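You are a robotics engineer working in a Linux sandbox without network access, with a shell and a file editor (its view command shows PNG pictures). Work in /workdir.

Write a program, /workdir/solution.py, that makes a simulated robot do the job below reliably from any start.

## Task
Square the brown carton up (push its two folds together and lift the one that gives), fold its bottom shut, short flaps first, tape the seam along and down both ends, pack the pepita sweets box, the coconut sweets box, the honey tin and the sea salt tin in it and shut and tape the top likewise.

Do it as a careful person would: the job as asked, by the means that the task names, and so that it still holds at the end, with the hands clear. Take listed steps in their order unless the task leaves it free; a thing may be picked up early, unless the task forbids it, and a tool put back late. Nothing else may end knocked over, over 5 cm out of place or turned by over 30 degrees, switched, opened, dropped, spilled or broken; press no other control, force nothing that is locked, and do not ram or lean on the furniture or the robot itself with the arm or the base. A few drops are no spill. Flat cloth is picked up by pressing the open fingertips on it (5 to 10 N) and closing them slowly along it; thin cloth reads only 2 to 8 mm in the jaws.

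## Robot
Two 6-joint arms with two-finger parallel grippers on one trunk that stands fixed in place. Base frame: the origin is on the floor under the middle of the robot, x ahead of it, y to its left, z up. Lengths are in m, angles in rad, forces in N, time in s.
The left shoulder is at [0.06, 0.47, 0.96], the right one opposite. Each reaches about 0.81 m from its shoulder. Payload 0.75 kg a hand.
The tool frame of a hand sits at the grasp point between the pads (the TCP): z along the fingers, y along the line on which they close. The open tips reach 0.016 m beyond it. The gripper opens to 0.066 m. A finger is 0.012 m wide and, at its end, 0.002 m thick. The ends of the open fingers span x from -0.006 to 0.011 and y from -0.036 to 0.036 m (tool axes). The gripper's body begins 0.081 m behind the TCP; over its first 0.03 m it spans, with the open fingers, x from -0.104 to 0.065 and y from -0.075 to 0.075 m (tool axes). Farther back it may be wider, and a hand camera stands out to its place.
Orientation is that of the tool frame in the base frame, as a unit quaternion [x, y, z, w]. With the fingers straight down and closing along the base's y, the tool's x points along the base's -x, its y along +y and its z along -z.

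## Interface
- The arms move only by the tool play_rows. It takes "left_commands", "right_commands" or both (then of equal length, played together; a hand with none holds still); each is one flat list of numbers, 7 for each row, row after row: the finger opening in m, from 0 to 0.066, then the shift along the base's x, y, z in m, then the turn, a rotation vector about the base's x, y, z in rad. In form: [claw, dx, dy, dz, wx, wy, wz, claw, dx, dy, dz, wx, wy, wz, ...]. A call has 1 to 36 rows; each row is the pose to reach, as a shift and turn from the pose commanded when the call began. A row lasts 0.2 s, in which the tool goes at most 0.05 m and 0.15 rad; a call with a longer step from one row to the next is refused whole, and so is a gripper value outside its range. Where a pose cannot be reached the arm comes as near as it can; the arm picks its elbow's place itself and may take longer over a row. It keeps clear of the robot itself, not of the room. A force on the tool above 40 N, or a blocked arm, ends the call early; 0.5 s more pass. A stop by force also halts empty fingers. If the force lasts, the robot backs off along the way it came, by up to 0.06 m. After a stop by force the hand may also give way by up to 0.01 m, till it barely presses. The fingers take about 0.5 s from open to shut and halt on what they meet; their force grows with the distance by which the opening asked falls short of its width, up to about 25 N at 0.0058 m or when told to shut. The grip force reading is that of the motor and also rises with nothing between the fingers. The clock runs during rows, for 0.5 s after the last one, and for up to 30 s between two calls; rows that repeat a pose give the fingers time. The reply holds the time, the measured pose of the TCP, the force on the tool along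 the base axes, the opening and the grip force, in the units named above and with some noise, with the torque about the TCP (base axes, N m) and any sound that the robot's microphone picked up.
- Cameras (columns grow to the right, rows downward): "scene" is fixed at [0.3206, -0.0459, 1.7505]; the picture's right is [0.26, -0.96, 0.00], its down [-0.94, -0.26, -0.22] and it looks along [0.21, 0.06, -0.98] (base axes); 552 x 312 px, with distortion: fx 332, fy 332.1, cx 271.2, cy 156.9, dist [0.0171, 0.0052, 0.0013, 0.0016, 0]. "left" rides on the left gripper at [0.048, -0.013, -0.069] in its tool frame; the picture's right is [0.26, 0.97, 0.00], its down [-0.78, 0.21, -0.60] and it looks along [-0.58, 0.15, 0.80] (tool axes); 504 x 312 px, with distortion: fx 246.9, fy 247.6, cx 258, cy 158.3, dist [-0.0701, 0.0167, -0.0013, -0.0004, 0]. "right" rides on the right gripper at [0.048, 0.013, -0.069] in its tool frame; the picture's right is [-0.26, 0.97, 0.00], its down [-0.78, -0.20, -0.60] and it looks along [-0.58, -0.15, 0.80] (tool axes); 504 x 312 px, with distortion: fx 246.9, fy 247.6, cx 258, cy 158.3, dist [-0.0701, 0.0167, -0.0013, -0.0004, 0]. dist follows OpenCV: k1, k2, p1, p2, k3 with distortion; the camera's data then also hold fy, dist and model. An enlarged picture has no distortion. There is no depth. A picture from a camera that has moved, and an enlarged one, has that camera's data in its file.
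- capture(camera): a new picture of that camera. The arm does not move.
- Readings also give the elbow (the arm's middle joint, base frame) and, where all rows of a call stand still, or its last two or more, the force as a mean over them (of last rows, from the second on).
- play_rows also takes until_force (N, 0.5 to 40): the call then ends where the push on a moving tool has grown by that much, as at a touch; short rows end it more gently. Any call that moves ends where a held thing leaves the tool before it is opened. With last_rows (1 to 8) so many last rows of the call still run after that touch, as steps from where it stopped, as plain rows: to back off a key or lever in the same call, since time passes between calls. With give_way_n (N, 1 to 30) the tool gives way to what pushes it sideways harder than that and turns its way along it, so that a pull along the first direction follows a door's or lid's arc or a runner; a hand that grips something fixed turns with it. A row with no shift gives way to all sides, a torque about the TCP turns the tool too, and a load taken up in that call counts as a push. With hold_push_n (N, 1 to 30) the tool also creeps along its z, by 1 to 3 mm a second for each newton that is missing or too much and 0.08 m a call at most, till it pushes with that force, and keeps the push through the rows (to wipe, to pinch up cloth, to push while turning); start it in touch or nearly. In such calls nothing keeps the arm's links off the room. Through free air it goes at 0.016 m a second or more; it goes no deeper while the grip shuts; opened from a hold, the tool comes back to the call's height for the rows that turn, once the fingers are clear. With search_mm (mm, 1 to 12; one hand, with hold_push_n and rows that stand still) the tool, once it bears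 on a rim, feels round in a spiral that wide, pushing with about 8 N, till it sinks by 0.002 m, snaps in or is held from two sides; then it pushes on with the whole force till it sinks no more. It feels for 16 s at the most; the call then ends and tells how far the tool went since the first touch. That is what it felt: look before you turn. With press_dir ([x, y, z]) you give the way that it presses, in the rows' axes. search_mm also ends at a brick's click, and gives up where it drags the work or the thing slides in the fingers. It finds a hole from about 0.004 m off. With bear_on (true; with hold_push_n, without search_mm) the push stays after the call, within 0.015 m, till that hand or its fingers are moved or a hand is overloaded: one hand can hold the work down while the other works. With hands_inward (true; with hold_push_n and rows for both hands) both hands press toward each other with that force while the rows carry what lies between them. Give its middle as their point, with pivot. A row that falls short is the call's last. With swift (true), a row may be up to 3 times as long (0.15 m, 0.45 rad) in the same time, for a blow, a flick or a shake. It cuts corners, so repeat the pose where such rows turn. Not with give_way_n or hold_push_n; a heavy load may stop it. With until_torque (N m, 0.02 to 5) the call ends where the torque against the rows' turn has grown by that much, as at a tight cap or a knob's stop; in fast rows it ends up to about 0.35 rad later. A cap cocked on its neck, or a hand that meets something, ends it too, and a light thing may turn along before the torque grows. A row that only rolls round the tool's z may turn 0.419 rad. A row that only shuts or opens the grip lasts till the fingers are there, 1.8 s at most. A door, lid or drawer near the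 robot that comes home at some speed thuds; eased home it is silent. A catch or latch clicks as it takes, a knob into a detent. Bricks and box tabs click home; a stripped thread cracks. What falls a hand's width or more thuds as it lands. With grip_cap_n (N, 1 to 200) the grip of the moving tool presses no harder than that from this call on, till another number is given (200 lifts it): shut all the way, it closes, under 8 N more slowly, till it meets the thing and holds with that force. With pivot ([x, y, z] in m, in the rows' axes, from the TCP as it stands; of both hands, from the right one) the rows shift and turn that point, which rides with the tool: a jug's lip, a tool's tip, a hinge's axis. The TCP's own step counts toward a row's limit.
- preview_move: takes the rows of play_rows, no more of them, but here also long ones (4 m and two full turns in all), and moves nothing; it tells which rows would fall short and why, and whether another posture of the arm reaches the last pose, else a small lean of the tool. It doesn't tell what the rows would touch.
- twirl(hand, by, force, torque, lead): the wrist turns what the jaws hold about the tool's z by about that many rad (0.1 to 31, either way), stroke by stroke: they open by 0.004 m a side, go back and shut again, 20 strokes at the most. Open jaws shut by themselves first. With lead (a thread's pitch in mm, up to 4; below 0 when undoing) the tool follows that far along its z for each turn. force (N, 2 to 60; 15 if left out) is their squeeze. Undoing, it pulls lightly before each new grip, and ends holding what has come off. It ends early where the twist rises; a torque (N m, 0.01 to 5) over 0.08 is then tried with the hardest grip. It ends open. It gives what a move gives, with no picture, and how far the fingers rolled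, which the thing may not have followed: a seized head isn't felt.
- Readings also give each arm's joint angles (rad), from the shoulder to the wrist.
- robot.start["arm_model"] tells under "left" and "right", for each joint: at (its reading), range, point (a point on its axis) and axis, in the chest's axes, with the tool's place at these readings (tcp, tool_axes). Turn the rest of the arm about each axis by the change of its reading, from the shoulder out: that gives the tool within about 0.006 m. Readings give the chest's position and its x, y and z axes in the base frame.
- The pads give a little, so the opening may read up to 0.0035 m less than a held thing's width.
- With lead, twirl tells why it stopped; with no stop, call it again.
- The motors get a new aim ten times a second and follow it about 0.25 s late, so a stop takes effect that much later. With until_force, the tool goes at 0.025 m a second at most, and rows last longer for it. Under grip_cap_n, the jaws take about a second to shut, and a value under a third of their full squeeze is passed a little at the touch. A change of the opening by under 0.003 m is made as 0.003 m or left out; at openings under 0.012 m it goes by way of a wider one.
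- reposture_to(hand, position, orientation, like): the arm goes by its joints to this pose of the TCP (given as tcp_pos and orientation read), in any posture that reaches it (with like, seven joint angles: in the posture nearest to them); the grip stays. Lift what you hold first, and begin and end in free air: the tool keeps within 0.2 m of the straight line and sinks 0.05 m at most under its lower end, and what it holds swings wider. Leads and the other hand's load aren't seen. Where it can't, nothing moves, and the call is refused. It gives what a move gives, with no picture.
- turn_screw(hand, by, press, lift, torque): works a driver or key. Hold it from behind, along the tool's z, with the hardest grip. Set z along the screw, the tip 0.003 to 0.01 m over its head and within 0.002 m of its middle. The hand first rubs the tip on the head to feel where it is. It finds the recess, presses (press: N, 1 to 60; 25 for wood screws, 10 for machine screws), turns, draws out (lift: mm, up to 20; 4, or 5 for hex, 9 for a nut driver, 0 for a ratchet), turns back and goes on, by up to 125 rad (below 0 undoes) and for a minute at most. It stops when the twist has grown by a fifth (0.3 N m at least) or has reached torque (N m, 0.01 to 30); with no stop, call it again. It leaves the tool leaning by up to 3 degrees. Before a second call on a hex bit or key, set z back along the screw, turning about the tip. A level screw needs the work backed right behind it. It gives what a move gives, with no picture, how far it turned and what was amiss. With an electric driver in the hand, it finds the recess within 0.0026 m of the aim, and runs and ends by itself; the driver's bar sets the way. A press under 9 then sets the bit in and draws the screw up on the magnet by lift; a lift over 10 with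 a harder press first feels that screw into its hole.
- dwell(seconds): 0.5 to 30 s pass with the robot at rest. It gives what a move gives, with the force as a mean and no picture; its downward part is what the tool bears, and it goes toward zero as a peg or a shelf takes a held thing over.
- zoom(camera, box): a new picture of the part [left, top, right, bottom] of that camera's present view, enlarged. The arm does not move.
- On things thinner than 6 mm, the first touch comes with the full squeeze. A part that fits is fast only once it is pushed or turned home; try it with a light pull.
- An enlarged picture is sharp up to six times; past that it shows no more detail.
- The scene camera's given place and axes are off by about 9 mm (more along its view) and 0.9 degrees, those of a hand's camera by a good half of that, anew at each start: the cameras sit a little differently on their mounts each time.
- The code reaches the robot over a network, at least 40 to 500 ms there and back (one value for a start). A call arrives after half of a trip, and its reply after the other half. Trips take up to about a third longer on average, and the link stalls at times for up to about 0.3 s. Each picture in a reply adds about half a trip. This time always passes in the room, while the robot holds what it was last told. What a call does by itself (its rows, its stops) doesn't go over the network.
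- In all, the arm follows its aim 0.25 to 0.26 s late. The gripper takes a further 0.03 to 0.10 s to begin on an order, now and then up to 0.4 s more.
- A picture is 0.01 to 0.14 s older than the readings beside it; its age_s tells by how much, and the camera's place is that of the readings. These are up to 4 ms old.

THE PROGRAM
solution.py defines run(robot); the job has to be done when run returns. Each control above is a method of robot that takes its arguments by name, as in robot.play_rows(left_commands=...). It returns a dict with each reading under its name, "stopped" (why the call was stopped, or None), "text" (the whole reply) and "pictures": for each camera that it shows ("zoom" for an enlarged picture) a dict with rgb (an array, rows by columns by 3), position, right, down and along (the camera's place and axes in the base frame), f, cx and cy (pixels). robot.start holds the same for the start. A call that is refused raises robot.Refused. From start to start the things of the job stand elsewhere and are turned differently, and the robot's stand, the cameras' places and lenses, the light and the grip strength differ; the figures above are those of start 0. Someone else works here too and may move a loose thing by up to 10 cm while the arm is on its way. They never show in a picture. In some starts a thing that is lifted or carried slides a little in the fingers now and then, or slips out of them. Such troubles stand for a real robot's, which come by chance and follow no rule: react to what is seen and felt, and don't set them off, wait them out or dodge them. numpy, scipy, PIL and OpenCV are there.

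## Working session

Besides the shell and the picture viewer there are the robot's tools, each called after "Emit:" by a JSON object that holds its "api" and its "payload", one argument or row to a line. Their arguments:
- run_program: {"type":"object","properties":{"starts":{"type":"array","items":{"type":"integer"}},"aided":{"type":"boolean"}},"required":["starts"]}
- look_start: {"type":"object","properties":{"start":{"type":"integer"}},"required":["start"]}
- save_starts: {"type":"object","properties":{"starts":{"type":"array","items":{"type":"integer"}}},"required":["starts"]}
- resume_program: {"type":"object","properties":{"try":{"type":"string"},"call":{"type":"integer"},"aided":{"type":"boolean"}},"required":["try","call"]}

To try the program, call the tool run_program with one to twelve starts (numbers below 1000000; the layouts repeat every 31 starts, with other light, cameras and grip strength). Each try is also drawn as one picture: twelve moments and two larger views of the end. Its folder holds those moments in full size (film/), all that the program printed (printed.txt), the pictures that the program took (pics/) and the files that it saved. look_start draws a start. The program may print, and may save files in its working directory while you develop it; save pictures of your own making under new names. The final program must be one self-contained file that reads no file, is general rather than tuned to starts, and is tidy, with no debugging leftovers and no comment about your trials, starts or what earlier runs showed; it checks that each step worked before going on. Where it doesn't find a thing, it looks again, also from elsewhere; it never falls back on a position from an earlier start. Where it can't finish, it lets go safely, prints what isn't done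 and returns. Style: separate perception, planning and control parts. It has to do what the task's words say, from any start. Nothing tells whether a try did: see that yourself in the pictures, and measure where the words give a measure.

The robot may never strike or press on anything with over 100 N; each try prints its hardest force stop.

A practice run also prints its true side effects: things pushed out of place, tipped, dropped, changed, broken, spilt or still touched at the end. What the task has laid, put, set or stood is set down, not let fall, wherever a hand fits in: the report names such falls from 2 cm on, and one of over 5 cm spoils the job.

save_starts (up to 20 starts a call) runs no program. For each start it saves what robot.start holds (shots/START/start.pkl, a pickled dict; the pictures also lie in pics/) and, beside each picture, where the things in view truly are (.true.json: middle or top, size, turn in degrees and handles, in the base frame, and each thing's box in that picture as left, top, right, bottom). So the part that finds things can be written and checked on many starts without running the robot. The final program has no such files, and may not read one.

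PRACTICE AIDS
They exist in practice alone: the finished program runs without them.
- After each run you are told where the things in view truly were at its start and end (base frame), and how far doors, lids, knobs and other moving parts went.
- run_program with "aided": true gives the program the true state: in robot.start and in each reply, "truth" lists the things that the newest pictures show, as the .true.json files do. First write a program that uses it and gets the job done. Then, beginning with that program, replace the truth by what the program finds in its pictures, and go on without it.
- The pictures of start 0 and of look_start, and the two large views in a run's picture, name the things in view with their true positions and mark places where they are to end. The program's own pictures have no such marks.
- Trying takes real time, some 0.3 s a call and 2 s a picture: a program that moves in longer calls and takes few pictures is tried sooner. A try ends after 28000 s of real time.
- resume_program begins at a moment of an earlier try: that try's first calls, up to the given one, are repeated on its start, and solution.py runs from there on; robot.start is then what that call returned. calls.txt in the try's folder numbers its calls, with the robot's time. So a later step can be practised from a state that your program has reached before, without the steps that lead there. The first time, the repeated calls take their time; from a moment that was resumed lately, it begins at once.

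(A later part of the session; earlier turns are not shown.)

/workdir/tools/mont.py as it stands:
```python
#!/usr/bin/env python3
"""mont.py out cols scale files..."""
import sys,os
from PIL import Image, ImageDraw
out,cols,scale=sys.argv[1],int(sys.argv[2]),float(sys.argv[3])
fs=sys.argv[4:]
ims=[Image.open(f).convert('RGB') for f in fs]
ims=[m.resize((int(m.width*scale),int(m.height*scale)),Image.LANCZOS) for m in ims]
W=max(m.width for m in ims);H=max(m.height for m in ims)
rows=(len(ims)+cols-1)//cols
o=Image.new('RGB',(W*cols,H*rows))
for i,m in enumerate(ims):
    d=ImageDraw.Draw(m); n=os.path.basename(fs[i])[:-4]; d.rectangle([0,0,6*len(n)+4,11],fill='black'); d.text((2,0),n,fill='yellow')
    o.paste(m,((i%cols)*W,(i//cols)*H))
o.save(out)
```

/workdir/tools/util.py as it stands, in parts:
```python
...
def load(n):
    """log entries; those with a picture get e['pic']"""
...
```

View /tmp/a.png

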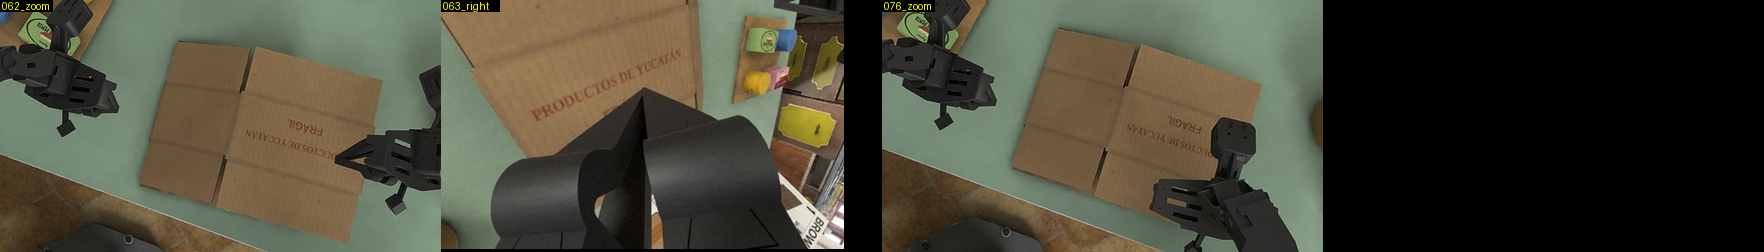

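```bash
cd /workdir && ls && ls exp runs tools src && cat src/base.py
```

```text
__pycache__
exp
pics
runs
shots
solution.py
src
start0
tools
exp:
e1.py
e2.py
e3.py
e4.py
e5.py
e6.py
e7.py

runs:
002_start4
003_start8
004_start15
005_start15
006_start15
007_start15
008_start17
009_start17
010_start15
011_start3
012_start3
012_start9
013_start3
014_start3
015_start3

src:
base.py

tools:
last
mk
mont.py
util.py
import math
import pickle
import numpy as np
import cv2
from scipy.spatial.transform import Rotation as Rot
np.set_printoptions(precision=4, suppress=True, linewidth=200)

OPEN = 0.066
SIDES = ('left', 'right')
SIGN = {'left': -1.0, 'right': 1.0}
SHOULDER = {'left': np.array([0.06, 0.47, 0.96]), 'right': np.array([0.06, -0.47, 0.96])}
Q_LO = np.array([-3.054, -1.815, 0.035, -3.054, -1.833, -3.054])
Q_HI = np.array([3.054, 1.222, 3.107, 3.054, 2.199, 3.054])
X, Y, Z = np.eye(3)


def vec(*a):
    return np.array(a, float)


def unit(v):
    return np.asarray(v, float) / np.linalg.norm(v)


def rotv(w):
    return Rot.from_rotvec(w).as_matrix()


def logr(R):
    return Rot.from_matrix(R).as_rotvec()


def rx(a):
    c, s = math.cos(a), math.sin(a)
    return np.array([[1, 0, 0], [0, c, -s], [0, s, c]])


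def ry(a):
    c, s = math.cos(a), math.sin(a)
    return np.array([[c, 0, s], [0, 1, 0], [-s, 0, c]])


def rz(a):
    c, s = math.cos(a), math.sin(a)
    return np.array([[c, -s, 0], [s, c, 0], [0, 0, 1]])


def tool(z, x=None, y=None):
    z = unit(z)
    if x is not None:
        y = unit(np.cross(z, x))
    else:
        y = unit(y - z * (z @ y))
    return np.column_stack([np.cross(y, z), y, z])


DOWN = tool(-Z, x=-X)


def fk(side, q):
    s = SIGN[side]
    R = rz(s * q[0]) @ ry(q[1])
    elbow = SHOULDER[side] + R @ vec(0.0595, 0, 0.3)
    R = R @ ry(q[2])
    wrist = elbow + R[:, 2] * 0.3
    R = R @ rz(s * q[3]) @ ry(q[4]) @ rz(s * q[5])
    return wrist + R[:, 2] * 0.1998, R, elbow, wrist


def ik(side, p, R):
    s = SIGN[side]
    w = p - R[:, 2] * 0.1998 - SHOULDER[side]
    yaw = math.atan2(w[1], w[0])
    r, d = math.hypot(w[0], w[1]), np.linalg.norm(w)
    a, off = math.hypot(0.0595, 0.3), math.atan2(0.0595, 0.3)
    c = (d * d - a * a - 0.09) / (0.6 * a)
    if abs(c) > 1:
        return []
    bend = math.acos(c)
    q1 = math.atan2(r, w[2]) - math.atan2(0.3 * math.sin(bend), a + 0.3 * c) - off
    q2 = bend + off
    M = (rz(yaw) @ ry(q1 + q2)).T @ R
    out = []
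    for k in (1, -1):
        q4 = k * math.acos(np.clip(M[2, 2], -1, 1))
        q3 = math.atan2(k * M[1, 2], k * M[0, 2])
        q5 = math.atan2(k * M[2, 1], -k * M[2, 0])
        out.append(vec(s * yaw, q1, q2, s * q3, q4, s * q5))
    return out


def chain(side, q):
    s = SIGN[side]
    R0 = rz(s * q[0]); R2 = R0 @ ry(q[1] + q[2]); R3 = R2 @ rz(s * q[3])
    p, R, e, w = fk(side, q)
    return np.array([SHOULDER[side]] * 2 + [e, w, w, w]), np.array([s * Z, R0[:, 1], R0[:, 1], s * R2[:, 2], R3[:, 1], s * R[:, 2]]), p, R


SAG = vec(14, 2.6, 2.85, 12.4, 7.3, 10) * 1e-3
DRAG = vec(5, 10.3, 7, 3.2, 2.5, 5) * 1e-3


def sag(side, q, load=None):
    P, A, p, R = chain(side, q)
    ms = [(0.8, P[1] * 0.3 + P[2] * 0.7, 2), (0.75, P[2] * 0.4 + P[3] * 0.6, 3), (0.8, p + R @ vec(-0.018, 0, -0.105), 6)]
    if load:
        ms.append((load[0], p + R @ load[1], 6))
    t = np.zeros(6)
    for m, c, k in ms:
        t[:k] += (np.cross(c - P[:k], -Z * 9.81 * m) * A[:k]).sum(1)
    return t * SAG


class Arm:
    def __init__(self, side):
        self.side = side
        self.h = np.zeros(6)
        self.bias = np.zeros(6)
        self.load = None

    def read(self, r):
        s = self.side
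        self.p = np.array(r[s + '_tcp_pos'])
        self.R = Rot.from_quat(r[s + '_orientation']).as_matrix()
        self.f = np.array(r[s + '_wrist_force'])
        self.tq = np.array(r[s + '_ft_torque'])
        self.w = r[s + '_grip_width']
        self.gf = r[s + '_grip_force']
        self.q = np.delete(np.array(r[s + '_joint angles']), 2)

    def sync(self):
        self.cp, self.cR = self.p.copy(), self.R.copy()
        self.gp, self.gR, self.gq = self.p.copy(), self.R.copy(), self.q.copy()

    def solve(self, p, R):
        qs = ik(self.side, p, R)
        if not qs:
            raise ValueError('%s out of reach %s' % (self.side, p))
        q = min(qs, key=lambda v: np.abs(v - self.gq).sum())
        if (q < Q_LO + 0.02).any() or (q > Q_HI - 0.02).any() or np.abs(q - self.gq).max() > 1.2:
            raise ValueError('%s joint limit %s from %s' % (self.side, q, self.gq))
        return q

    def aim(self, p, R):
        q = self.solve(p, R)
        self.h = np.clip(self.h + (q - self.gq) / 0.003, -1, 1)
        self.bias = self.bias * math.exp(-np.abs(q - self.gq).max() / 0.15)
        self.gp, self.gR, self.gq = p, R, q
        return fk(self.side, q - sag(self.side, q, self.load) + DRAG * self.h + self.bias)[:2]

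    STATE = ('claw', 'cp', 'cR', 'gp', 'gR', 'gq', 'h', 'bias', 'load')


class Rig:
    def __init__(self, robot):
        self.robot = robot
        self.log = []
        self.arm = {s: Arm(s) for s in SIDES}
        self.L, self.R = self.arm['left'], self.arm['right']
        self.truth = {}
        self.n = RESUME['n'] if RESUME else 0
        self.mem = {}
        self.take('start', {}, robot.start)
        if 'left_tcp_pos' not in robot.start:
            self.call('dwell', seconds=0.5)
        for a in self.arm.values():
            a.sync()
            a.claw = min(OPEN, a.w) if a.gf < 2 else 0.0
        if RESUME:
            self.mem, self.truth = RESUME['mem'], {**RESUME['alltruth'], **self.truth}
            for s, a in self.arm.items():
                a.__dict__.update(zip(Arm.STATE, RESUME['cmd'][s]))
        else:
            self.mem['sc'] = {k: v for k, v in robot.start['pictures']['scene'].items() if k != 'rgb'}

    def take(self, name, kw, r):
        if 'left_tcp_pos' in r:
            for a in self.arm.values():
                a.read(r)
        for t in r.get('truth', []):
            self.truth[t['name'].replace('brown carton ', '')] = t
        e = {k: v for k, v in r.items() if k != 'pictures'}
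        e['cams'] = {c: {k: v for k, v in p.items() if k != 'rgb'} for c, p in r['pictures'].items()}
        e['name'], e['kw'], e['n'] = name, kw, self.n
        self.log.append(e)
        self.last = r

    def call(self, name, **kw):
        if name != 'play_rows':
            self.mark()
        r = getattr(self.robot, name)(**kw)
        self.n += 1
        self.take(name, kw, r)
        return r

    def mark(self):
        if hasattr(self.L, 'claw'):
            self.log[-1].update(pickle.loads(pickle.dumps(dict(mem=self.mem, alltruth=self.truth, cmd={s: tuple(getattr(a, k) for k in Arm.STATE) for s, a in self.arm.items()}))))

    def save(self):
        self.mark()
        pickle.dump(self.log, open('log.pkl', 'wb'))

    def play(self, paths, **kw):
        n = max(len(p) for p in paths.values())
        paths = {s: list(p) + [p[-1]] * (n - len(p)) for s, p in paths.items()}
        for i in range(0, n, 36):
            self.mark()
            args = {}
            for s, path in paths.items():
                a = self.arm[s]
                rows = []
                for claw, p, R in path[i:i + 36]:
                    p, R = a.aim(p, R)
                    rows += [float(claw)] + list(map(float, p - a.cp)) + list(map(float, logr(R @ a.cR.T)))
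                args[s + '_commands'] = rows
                a.claw, a.cp, a.cR = claw, p, R
            r = self.call('play_rows', **args, **kw)
            if r['stopped']:
                for s in paths:
                    self.arm[s].sync()
                print(self.n, 'STOP', r['stopped'])
                return False
        return True

    def line(self, side, *goals, step=0.03, turn=0.105, hold=0, n=None):
        a = self.arm[side]
        c0, p0, R0 = a.claw, a.gp, a.gR
        out = []
        for g in goals:
            p1, R1, c1 = (list(g) + [None, None])[:3]
            p1 = p0 if p1 is None else np.array(p1, float)
            R1 = R0 if R1 is None else R1
            c1 = c0 if c1 is None else c1
            w = logr(R1 @ R0.T)
            k = n or max(1, math.ceil(np.linalg.norm(p1 - p0) / step), math.ceil(np.linalg.norm(w) / turn))
            out += [(c1, p0 + (p1 - p0) * i / k, rotv(w * i / k) @ R0) for i in range(1, k + 1)]
            c0, p0, R0 = c1, p1, R1
        return out + [out[-1]] * hold

    def go(self, side, p=None, R=None, claw=None, step=0.03, turn=0.105, hold=0, **kw):
        return self.play({side: self.line(side, (p, R, claw), step=step, turn=turn, hold=hold)}, **kw)

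    def both(self, left, right, step=0.03, turn=0.105, hold=0, **kw):
        n = max(len(self.line(s, g, step=step, turn=turn)) for s, g in zip(SIDES, (left, right)))
        return self.play({s: self.line(s, g, n=n, hold=hold) for s, g in zip(SIDES, (left, right))}, **kw)

    def repose(self, side, p, R, like=None):
        a = self.arm[side]
        like = a.q if like is None else like
        q = min([v for v in ik(side, p, R) if (v > Q_LO).all() and (v < Q_HI).all()], key=lambda v: np.abs(v - like).sum())
        h = np.sign(q - a.q)
        cp, cR = fk(side, q - sag(side, q, a.load) + DRAG * h)[:2]
        r = self.call('reposture_to', hand=side, position=[float(v) for v in cp], orientation=[float(v) for v in Rot.from_matrix(cR).as_quat()], like=[float(v) for v in np.insert(q, 2, 0)])
        a.cp, a.cR, a.gp, a.gR, a.gq, a.h, a.bias = cp, cR, np.array(p, float), R, q, h, np.zeros(6)
        if r['stopped']:
            print('STOP', r['stopped']); a.sync()

    def settle(self, *sides, rounds=2, tol=0.0015):
        for _ in range(rounds):
            paths = {}
            for s in sides:
                a = self.arm[s]
                if np.linalg.norm(a.gp - a.p) > tol:
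                    e = a.gq - a.solve(a.p, a.R)
                    a.bias = a.bias + np.clip(e, -0.03, 0.03) * 0.8
                    a.h = np.clip(a.h + e / 0.004, -1, 1)
                    paths[s] = [(a.claw, a.gp, a.gR)]
            if not paths:
                return
            self.play(paths)

    def touch(self, side, d, force=4.0, step=0.003, most=0.04):
        a = self.arm[side]
        f0 = a.f.copy()
        for i in range(int(most / step)):
            self.go(side, a.gp + d * step)
            if (f0 - a.f) @ d > force:
                return a.p.copy()
        print('no touch')
        return a.p.copy()

    def state(self, tag=''):
        T = {t['name'].replace('brown carton ', ''): t for t in self.last.get('truth', [])}
        txt = ' '.join(''.join(w[0] for w in n.replace('back', 'K').split()).upper() + '=%g' % (t['now'] if 'wall' in n else round(t['now'])) for n, t in sorted(T.items()) if 'now' in t and abs(t['now']) > 1)
        c = T.get('brown carton')
        print(self.n, tag, txt, (c['centre'], c['yaw'], c['tilt']) if c else '')

    def snap(self, cam):
        return self.call('capture', camera=cam)['pictures'][cam]

    def zoom(self, cam, box):
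        return self.call('zoom', camera=cam, box=[int(round(b)) for b in box])['pictures']['zoom']

    def show(self, tag='', sides=SIDES):
        for s in sides:
            a = self.arm[s]
            print(self.n, tag, s[0], 'p', a.p, 'err mm', np.round((a.p - a.gp) * 1000, 1), 'deg', np.round(np.degrees(logr(a.R @ a.gR.T)), 1), 'F', a.f, 'w', a.w, a.gf, 'q', np.round(a.q, 2))


def project(pic, P):
    P = np.atleast_2d(P) - pic['position']
    x, y, z = P @ pic['right'], P @ pic['down'], P @ pic['along']
    x, y = x / z, y / z
    if pic.get('dist') is not None:
        k1, k2, p1, p2, k3 = pic['dist']
        r2 = x * x + y * y
        g = 1 + k1 * r2 + k2 * r2 ** 2 + k3 * r2 ** 3
        x, y = x * g + 2 * p1 * x * y + p2 * (r2 + 2 * x * x), y * g + p1 * (r2 + 2 * y * y) + 2 * p2 * x * y
    return np.column_stack([pic['f'] * x + pic['cx'], pic.get('fy', pic['f']) * y + pic['cy']])


def zoom_at(rig, scene, P, width):
    u, v = project(scene, P)[0]
    w = max(92, width * scene['f'] / ((P - scene['position']) @ scene['along'])) / 2
    h = w * 312 / 552
    u, v = np.clip(u, w, 552 - w), np.clip(v, h, 312 - h)
    return rig.zoom('scene', [u - w, v - h, u + w, v + h])


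CAM_P = {'left': vec(0.048, -0.013, -0.069), 'right': vec(0.048, 0.013, -0.069)}
CAM_A = {'left': unit([-0.58, 0.15, 0.80]), 'right': unit([-0.58, -0.15, 0.80])}


def run(robot):
    rig = Rig(robot)
    try:
        main(rig)
    finally:
        rig.save()


def hand_zoom(rig, side, P, half=45):
    pic = rig.snap(side)
    u, v = project(pic, P)[0]
    h = half * 312 / 504
    u, v = np.clip(u, half, 504 - half), np.clip(v, h, 312 - h)
    return rig.zoom(side, [u - half, v - h, u + half, v + h])
```

```bash
cd /workdir && cat exp/e4.py && cat exp/e5.py exp/e6.py exp/e7.py; cat tools/mk tools/last tools/util.py
```

```text
def frame(rig):
    t = rig.truth['brown carton']
    c = np.array(t['centre']); c[2] = 0.73
    return c, rz(math.radians(t['yaw'] + 90))

def main(rig):
    sc = rig.mem['sc']
    for s in SIDES: rig.repose(s, rig.arm[s].p + Z * 0.01, DOWN)
    c, C = frame(rig)
    RL = C @ tool(vec(0.0, -0.64, -0.77), x=-X)
    RR = C @ tool(vec(0.0, 0.6, -0.8), x=-X)
    pl = c + C @ vec(-0.03, 0.12, 0.025); pr = c + C @ vec(-0.03, -0.258, 0.025)
    rig.both((pl + Z * 0.1, RL, 0.0), (pr + Z * 0.1, RR, 0.0))
    rig.both((pl,), (pr,)); rig.show()
    pl = rig.touch('left', -Z); pr0 = rig.touch('right', -Z); rig.show()
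    rig.go('left', pl + Z * 0.002); rig.settle('left', tol=0.0007)
    for h in (0.007, 0.005):
        pr = pr0 + Z * h
        rig.go('right', pr); rig.settle('right', tol=0.0007); rig.show()
        for i in range(9):
            rig.go('right', rig.R.gp + C @ Y * 0.008 + Z * (pr[2] - rig.R.p[2]) * 0.5)
            if rig.R.f[1] < -27 or (rig.R.p - pr)[1] > 0.04: break
        print(h, rig.L.f, rig.L.p, rig.R.f, rig.R.p, end=' '); rig.state()
        rig.zoom('right', [200, 70, 320, 144]); rig.zoom('left', [200, 70, 320, 144])
        rig.go('right', rig.R.gp + Z * 0.025, step=0.004, hold=5); print(rig.R.f, rig.R.p, end=' '); rig.state()
        rig.zoom('right', [200, 70, 320, 144])
        if rig.truth['left wall']['now'] > 3: break
        rig.go('right', rig.R.gp - Z * 0.025, step=0.01)
        rig.go('right', pr)
    zoom_at(rig, sc, c, 0.7); rig.state()

def main(rig):
    sc = rig.mem['sc']
    rig.repose('left', vec(0.35, 0.5, 1.05), DOWN)
    cx, cy = sc['position'][:2]
    p = vec(cx, cy + 0.03, 1.05)
    rig.repose('right', p, tool(Y, x=-Z))
    for x, claw in ((-Z, OPEN), (-Z, 0), (-X, 0)):
        rig.go('right', p, tool(Y, x=x), claw, hold=4)
        rig.settle({'right': (p, tool(Y, x=x))})
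        rig.show('', ['right'])
        zoom_at(rig, sc, p - Y * 0.09, 0.42)
        zoom_at(rig, sc, p - Y * 0.03, 0.1)
    rig.go('right', vec(cx, cy - 0.04, 1.2), tool(Z, x=Y), OPEN, hold=2)
    zoom_at(rig, sc, rig.R.p - Z * 0.09, 0.42)

def main(rig):
    rng = np.random.default_rng(1)
    rig.repose('left', vec(0.35, 0.25, 1.05), DOWN)
    rig.repose('right', vec(0.35, -0.25, 1.05), DOWN)
    Q = {s: rig.arm[s].q.copy() for s in SIDES}
    for i in range(70):
        paths = {}
        for s in SIDES:
            while True:
                if i % 3 == 0:
                    q = vec(rng.uniform(-0.2, 0.9), rng.uniform(-0.3, 1.1), rng.uniform(0.6, 2.2), rng.uniform(-2, 2), rng.uniform(0.4, 1.9), rng.uniform(-2.5, 2.5))
                else:
                    q = Q[s] + rng.normal(size=6) * (0.05 if i % 3 == 1 else 0.012)
                ps = [fk(s, Q[s] + (q - Q[s]) * t) for t in np.linspace(0, 1, 8)]
                if all(min(p[0][2], p[3][2]) > 0.93 and 0.25 < p[0][0] < 0.6 and 0.25 < p[3][0] < 0.6 and -SIGN[s] * p[0][1] > 0.13 and -SIGN[s] * p[3][1] > 0.13 for p in ps[1:]): break
            paths[s] = q
        n = 1
        while True:
            P = {s: [(OPEN,) + fk(s, Q[s] + (paths[s] - Q[s]) * t)[:2] for t in np.linspace(0, 1, n + 1)] for s in SIDES}
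            if all(np.linalg.norm(a[1] - b[1]) < 0.045 and np.linalg.norm(logr(b[2] @ P[s][0][2].T) - logr(a[2] @ P[s][0][2].T)) < 0.14 for s in SIDES for a, b in zip(P[s], P[s][1:])) or n > 36: break
            n += 1
        if n > 36: continue
        Q = paths
        if not rig.play({s: P[s][1:] for s in SIDES}): break
        if i % 6 == 0: rig.call('dwell', seconds=1)

def frame(rig):
    t = rig.truth['brown carton']
    c = np.array(t['centre']); c[2] = 0.73
    return c, rz(math.radians(t['yaw'] + 90))

def main(rig):
    sc = rig.mem['sc']
    c, C = frame(rig)
    for i in range(3):
        rig.go('right', rig.R.gp + C @ vec(0, -0.02, 0.012), step=0.01); rig.state()
    rig.call('dwell', seconds=3); rig.state()
    rig.go('left', rig.L.gp + vec(0, 0.05, 0.1)); rig.state()
    rig.call('dwell', seconds=10); rig.state()
    zoom_at(rig, sc, c, 0.7); rig.snap('right'); rig.state()
    # press the back bottom flap down
    t = rig.truth['back bottom flap']
    pv = np.array(t['pivot'])
    rig.go('right', rig.R.gp + Z * 0.03)
    c, C = frame(rig)
    rig.go('right', pv + C @ vec(-0.05, -0.03, 0.04), C @ DOWN)
    for d in (0.0, -0.01, -0.02, -0.03):
        rig.go('right', pv + C @ vec(-0.05, -0.03, 0.018 + d), step=0.01); print(rig.R.f, end=''); rig.state(d)
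        rig.go('right', pv + C @ vec(-0.05, -0.03, 0.035), step=0.015); rig.state()
    zoom_at(rig, sc, c, 0.7)
#!/usr/bin/env python3
"""mk exp.py [lib.py ...] [run:call]  -> solution.py"""
import sys, glob, pickle, base64, zlib, py_compile, os
os.chdir('/workdir')
files = [a for a in sys.argv[1:] if a.endswith('.py')]
res = [a for a in sys.argv[1:] if ':' in a]
head = 'RESUME = None\n'
if res:
    run, n = res[0].split(':')
    d = glob.glob('runs/%03d_*' % int(run))[0]
    e = [e for e in pickle.load(open(d + '/log.pkl', 'rb')) if e['n'] == int(n)][0]
    blob = base64.b64encode(zlib.compress(pickle.dumps({k: e[k] for k in ('mem', 'alltruth', 'cmd', 'n')})))
    head = 'import pickle, base64, zlib\nRESUME = pickle.loads(zlib.decompress(base64.b64decode(%r)))\n' % blob
open('solution.py', 'w').write(head + ''.join(open(f).read() for f in ['src/base.py'] + files[1:] + files[:1]))
py_compile.compile('solution.py', doraise=True)
#!/bin/bash
# last [cols scale [from]]: montage of newest run's pictures
cd /workdir; d=$(ls -d runs/* | tail -1); tools/mont.py /tmp/a.png ${1:-3} ${2:-1} $(ls $d/pics/*.png | grep -v 000_ | tail -n ${3:-12}); echo $d; date
import glob, json, pickle, os
RESUME=None
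exec(open('/workdir/src/base.py').read())
def rundir(n): return glob.glob('/workdir/runs/%03d_*' % n)[0]
def load(n):
    """log entries; those with a picture get e['pic']"""
    d = rundir(n)
    log = pickle.load(open(d + '/log.pkl', 'rb'))
    files = [f for f in sorted(glob.glob(d + '/pics/*.png'), key=lambda f: int(os.path.basename(f).split('_')[0])) if '/000_' not in f]
    es = [e for e in log[1:] if e['cams']]
    files = files[len(files) - len(es):] if len(files) >= len(es) else files
    rd = log[0]
    for e in log:
        if 'left_tcp_pos' in e: rd = e
        e['rd'] = rd
    for e, f in zip(es, files):
        e['pic'] = dict(list(e['cams'].values())[0]); e['file'] = f
        e['pic']['rgb'] = cv2.imread(f)[:, :, ::-1].copy()
    return log
def pose(e, s):
    return np.array(e['rd'][s + '_tcp_pos']), Rot.from_quat(e['rd'][s + '_orientation']).as_matrix()
def ortho(pic, o, u, v, ur, vr, res=0.0004, grid=0.01):
    """resample the picture on a plane, with a grid"""
    U, V = np.meshgrid(np.arange(ur[0], ur[1], res), np.arange(vr[1], vr[0], -res))
    uv = project(pic, o + U.reshape(-1, 1) * u + V.reshape(-1, 1) * v).astype(np.float32)
    im = cv2.remap(pic['rgb'], uv[:, 0].reshape(U.shape), uv[:, 1].reshape(U.shape), cv2.INTER_CUBIC)
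    im = np.clip(255 * (im / 255.) ** 0.65, 0, 255).astype(np.uint8)
    if grid:
        g = im.copy()
        for k in range(math.ceil(ur[0] / grid), int(ur[1] / grid) + 1):
            x = int(round((k * grid - ur[0]) / res)); cv2.line(g, (x, 0), (x, im.shape[0]), (255, 0, 0) if k % 5 == 0 else (0, 255, 255))
            if k % 2 == 0: cv2.putText(im, '%d' % round(k * grid * 1000), (x - 8, 10), 0, 0.33, (255, 255, 0))
        for k in range(math.ceil(vr[0] / grid), int(vr[1] / grid) + 1):
            y = int(round((vr[1] - k * grid) / res)); cv2.line(g, (0, y), (im.shape[1], y), (255, 0, 0) if k % 5 == 0 else (0, 255, 255))
            if k % 2 == 0: cv2.putText(im, '%d' % round(k * grid * 1000), (0, y + 3), 0, 0.33, (255, 255, 0))
        im = cv2.addWeighted(im, 0.75, g, 0.25, 0)
    return im
def save(path, *ims, axis=1):
    n = max(i.shape[1 - axis] for i in ims)
    ims = [np.pad(i, [(0, n - i.shape[0]) if axis == 1 else (0, 4), (0, 4) if axis == 1 else (0, n - i.shape[1]), (0, 0)]) for i in ims]
    cv2.imwrite(path, np.concatenate(ims, axis)[:, :, ::-1])
```

```bash
cd /workdir && python3 -c "
import json
for t in json.load(open('shots/3/pics/000_scene.true.json')): print(t)
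" ; ls shots/3/pics runs/014_start3 runs/014_start3/film; cat runs/014_start3/printed.txt; tail -12 runs/014_start3/calls.txt | cut -c1-200
```

```text
time_s
things
runs/014_start3:
calls.txt
film
film.png
log.pkl
pics
printed.txt
solution.py

runs/014_start3/film:
00_0s.png
01_6s.png
02_11s.png
03_17s.png
04_22s.png
05_28s.png
06_28s.png
07_33s.png
08_39s.png
09_44s.png
10_51s.png
11_51s.png

shots/3/pics:
000_left.json
000_left.png
000_left.true.json
000_right.json
000_right.png
000_right.true.json
000_scene.json
000_scene.png
000_scene.true.json
[ 0.5  7.6 -1.5] [ 2.3 -8.5 -0.7] [ 10. -28.  -2.] 39 20 KW=169.1 LW=10.9 ([0.491, -0.044, 0.737], -86.0, 3)
[ 1.2  8.  -1. ] [ 1.  -7.8  0.4] [  8. -23.  -2.] 40 35 KW=169.1 LW=10.9 ([0.49, -0.044, 0.747], -86.0, 9)
[-0.1  3.8 -1.9] [ 0.4 -3.9 -0.1] [  6. -15.  -0.] 41 50 KW=131.8 LW=48.2 ([0.488, -0.049, 0.733], -86.0, 1)
[-0.5  5.  -1.5] [ 0.4 -3.7  1.7] [  7. -11.   3.] 42 65 KW=112.3 LW=67.7 ([0.485, -0.052, 0.733], -85.0, 0)
[ 0.8  2.8 -1.3] [-1.  -3.6  2.3] [ 5. -6.  4.] 43 80 KW=94.3 LW=85.7 ([0.483, -0.055, 0.733], -85.0, 1)
[ 0.2  4.3 -2.1] [-2.3 -6.3  3.2] [  8. -11.   3.] 44 88 KW=88.4 LW=91.6 ([0.485, -0.055, 0.733], -84.0, 1)
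[-1.1  2.9 -1.8] [ 3.2 -0.8  1.8] [ 2. -1.  3.] 47 75 KW=97.8 LW=82.2 RW=82.2 ([0.481, -0.058, 0.733], -85.0, 1)
[-0.1  2.1 -0.9] [ 1.9 -1.1  1.6] [ 4. -2.  6.] 48 60 KW=112.3 LW=67.7 RW=67.7 ([0.481, -0.058, 0.733], -85.0, 1)
[-0.2  4.1 -0.3] [ 1.6 -3.7  5.3] [ 6. -8.  5.] 49 45 KW=129.8 LW=50.2 RW=50.2 ([0.482, -0.057, 0.733], -84.0, 1)
[ 0.6  3.1 -0.1] [ 2.9 -5.4  4.7] [  7. -12.   5.] 50 30 KW=146 LW=34 RW=34 ([0.482, -0.056, 0.733], -84.0, 0)
53  KW=146.7 LW=33.3 RW=33.3 ([0.482, -0.056, 0.733], -84.0, 1)
42 37.3 s play_rows
43 38.7 s play_rows
44 39.7 s play_rows
45 39.8 s zoom
46 39.9 s capture
47 41.2 s play_rows
48 42.5 s play_rows
49 43.9 s play_rows
50 45.3 s play_rows
51 45.4 s zoom
52 45.5 s capture
53 51.2 s dwell
```

View /workdir/start0/pics/000_scene.png

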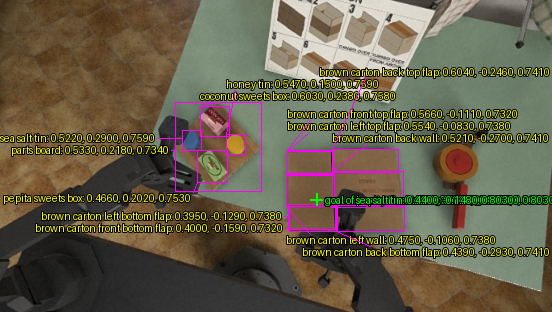

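```bash
cd /workdir && python3 -c "
import json
for t in json.load(open('shots/3/pics/000_scene.true.json'))['things']: print(t)
"; cat runs/014_start3/solution.py | tail -32
```

```text
{'name': 'brown carton', 'centre': [0.478, -0.071, 0.732], 'size': [0.2, 0.101, 0.004], 'yaw': -83.0, 'tilt': 0, 'foot_top_z': [0.73, 0.733]}
{'name': 'pepita sweets box', 'centre': [0.519, 0.236, 0.753], 'size': [0.085, 0.048, 0.03], 'yaw': 77.0, 'tilt': 0, 'foot_top_z': [0.738, 0.768], 'box': [209, 116, 242, 145]}
{'name': 'brown carton inside', 'top': [0.434, -0.077, 0.803], 'size': [0.188, 0.128], 'yaw': -83.0}
{'name': 'coconut sweets box', 'centre': [0.63, 0.325, 0.758], 'size': [0.075, 0.05, 0.04], 'yaw': 85.0, 'tilt': 0, 'foot_top_z': [0.738, 0.778], 'box': [196, 74, 227, 101]}
{'name': 'honey tin', 'centre': [0.614, 0.221, 0.759], 'size': [0.054, 0.054, 0.042], 'yaw': 81.0, 'tilt': 0, 'foot_top_z': [0.738, 0.78], 'box': [232, 93, 250, 114]}
{'name': 'sea salt tin', 'centre': [0.535, 0.339, 0.759], 'size': [0.054, 0.054, 0.042], 'yaw': 81.0, 'tilt': 0, 'foot_top_z': [0.738, 0.78], 'box': [188, 104, 206, 124]}
{'name': 'brown carton front bottom flap', 'centre': [0.392, -0.082, 0.732], 'handles': [[0.361, -0.053, 0.732]], 'moves': 'turns', 'axis': [-0.12, 0.99, 0.0], 'pivot': [0.428, -0.078, 0.732], 'now': 0.0, 'shut_open': [90.0, 0.0], 'box': [275, 208, 322, 220]}
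{'name': 'brown carton back bottom flap', 'centre': [0.409, -0.221, 0.741], 'handles': [[0.386, -0.256, 0.741]], 'moves': 'turns', 'axis': [0.12, -0.99, 0.0], 'pivot': [0.445, -0.216, 0.741], 'now': 0.0, 'shut_open': [90.0, 0.0], 'box': [321, 199, 366, 230]}
{'name': 'brown carton left bottom flap', 'centre': [0.392, -0.052, 0.738], 'handles': [[0.368, -0.077, 0.739]], 'moves': 'turns', 'axis': [0.12, -0.99, 0.03], 'pivot': [0.428, -0.047, 0.738], 'now': 0.0, 'shut_open': [90.0, 0.0], 'box': [276, 185, 321, 218]}
{'name': 'brown carton back wall', 'centre': [0.495, -0.21, 0.741], 'moves': 'turns', 'axis': [-0.99, -0.12, 0.0], 'pivot': [0.507, -0.309, 0.739], 'now': 178.0, 'shut_open': [90.0, 0.0], 'box': [328, 164, 396, 207]}
{'name': 'brown carton left wall', 'centre': [0.474, -0.041, 0.738], 'moves': 'turns', 'axis': [-0.99, -0.12, 0.0], 'pivot': [0.483, -0.111, 0.739], 'now': 2.0, 'shut_open': [90.0, 0.0], 'box': [279, 155, 331, 194]}
{'name': 'brown carton left top flap', 'centre': [0.556, -0.031, 0.738], 'handles': [[0.583, -0.028, 0.738]], 'moves': 'turns', 'axis': [-0.12, 0.99, -0.03], 'pivot': [0.521, -0.036, 0.738], 'now': 0.0, 'shut_open': [90.0, 0.0], 'box': [287, 134, 335, 165]}
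{'name': 'brown carton front top flap', 'centre': [0.564, -0.061, 0.732], 'handles': [[0.591, -0.057, 0.732]], 'moves': 'turns', 'axis': [0.12, -0.99, 0.0], 'pivot': [0.528, -0.065, 0.732], 'now': 0.0, 'shut_open': [90.0, 0.0], 'box': [292, 133, 336, 164]}
{'name': 'brown carton back top flap', 'centre': [0.581, -0.2, 0.741], 'handles': [[0.608, -0.196, 0.741]], 'moves': 'turns', 'axis': [-0.12, 0.99, 0.0], 'pivot': [0.545, -0.204, 0.741], 'now': 0.0, 'shut_open': [90.0, 0.0], 'box': [332, 142, 399, 178]}
{'name': 'parts board', 'centre': [0.574, 0.278, 0.734], 'size': [0.21, 0.2, 0.008], 'yaw': 81.0, 'tilt': 0, 'foot_top_z': [0.73, 0.738], 'box': [186, 70, 265, 155]}
{'name': 'red tape gun', 'centre': [0.572, -0.459, 0.759], 'size': [0.307, 0.125, 0.058], 'yaw': 6.0, 'tilt': 0, 'foot_top_z': [0.73, 0.788], 'handles': [[0.481, -0.487, 0.759]], 'box': [426, 144, 485, 247]}
        rig.save()


def hand_zoom(rig, side, P, half=45):
    pic = rig.snap(side)
    u, v = project(pic, P)[0]
    h = half * 312 / 504
    u, v = np.clip(u, half, 504 - half), np.clip(v, h, 312 - h)
    return rig.zoom(side, [u - half, v - h, u + half, v + h])

def frame(rig):
    t = rig.truth['brown carton']
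    c = np.array(t['centre']); c[2] = 0.73
    return c, rz(math.radians(t['yaw'] + 90))

def main(rig):
    sc = rig.mem['sc']
    c, C = frame(rig)
    t0 = math.radians(10.5)
    o = rig.R.gp - C @ vec(0, -math.cos(t0), math.sin(t0)) * 0.14 - C @ Y * 0.03
    RR = rig.R.gR
    def at(a, press):
        t = math.radians(a)
        e = vec(0, -math.cos(t), math.sin(t)) * 0.14
        d = unit(vec(0, 0.2, 0) - e)
        rig.go('right', o + C @ (e + d * press), step=0.012)
        print(rig.L.f, rig.R.f, np.round(C.T @ (rig.R.p - rig.R.gp) * 1000), end=' '); rig.state(a)
    for a in (20, 35, 50, 65, 80, 88): at(a, 0.02 if a == 20 else 0.005)
    zoom_at(rig, sc, c, 0.7); rig.snap('left')
    for a in (75, 60, 45, 30): at(a, 0)
    zoom_at(rig, sc, c, 0.7); rig.snap('right')
    rig.call('dwell', seconds=5); rig.state()
```

View /workdir/runs/014_start3/film.png

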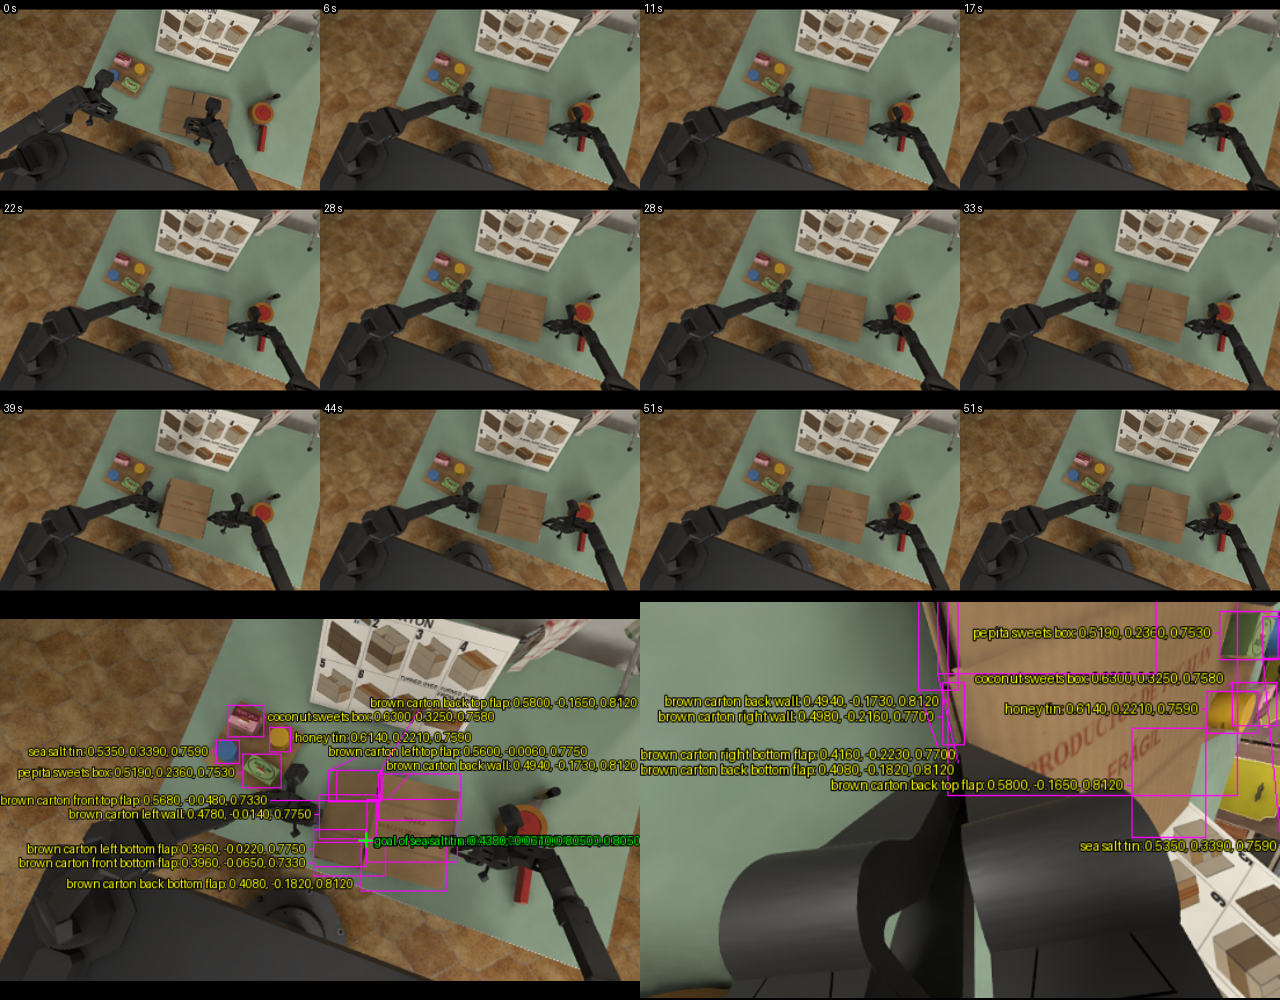

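```bash
cd /workdir && ls runs/00[2-6]*/pics/*.png | grep -v 000_ | tr '\n' ' '; tools/mont.py /tmp/a.png 3 1 $(ls runs/00[45]*/pics/*.png | grep -v 000_ | head -15)
```

```text
runs/002_start4/pics/001_zoom.png runs/002_start4/pics/002_zoom.png runs/002_start4/pics/003_zoom.png runs/002_start4/pics/004_zoom.png runs/002_start4/pics/005_zoom.png runs/002_start4/pics/007_zoom.png runs/002_start4/pics/008_scene.png runs/003_start8/pics/001_zoom.png runs/003_start8/pics/002_zoom.png runs/003_start8/pics/004_right.png runs/003_start8/pics/005_zoom.png runs/003_start8/pics/007_right.png runs/003_start8/pics/008_zoom.png runs/003_start8/pics/011_right.png runs/003_start8/pics/012_zoom.png runs/003_start8/pics/014_right.png runs/003_start8/pics/015_zoom.png runs/003_start8/pics/018_right.png runs/003_start8/pics/019_zoom.png runs/004_start15/pics/037_zoom.png runs/004_start15/pics/039_left.png runs/004_start15/pics/040_right.png runs/005_start15/pics/013_zoom.png runs/005_start15/pics/016_zoom.png runs/005_start15/pics/020_zoom.png runs/005_start15/pics/024_zoom.png runs/005_start15/pics/025_left.png runs/005_start15/pics/028_zoom.png runs/005_start15/pics/031_right.png runs/006_start15/pics/017_zoom.png runs/006_start15/pics/020_zoom.png runs/006_start15/pics/025_zoom.png runs/006_start15/pics/026_left.png runs/006_start15/pics/029_zoom.png runs/006_start15/pics/032_right.png 
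```

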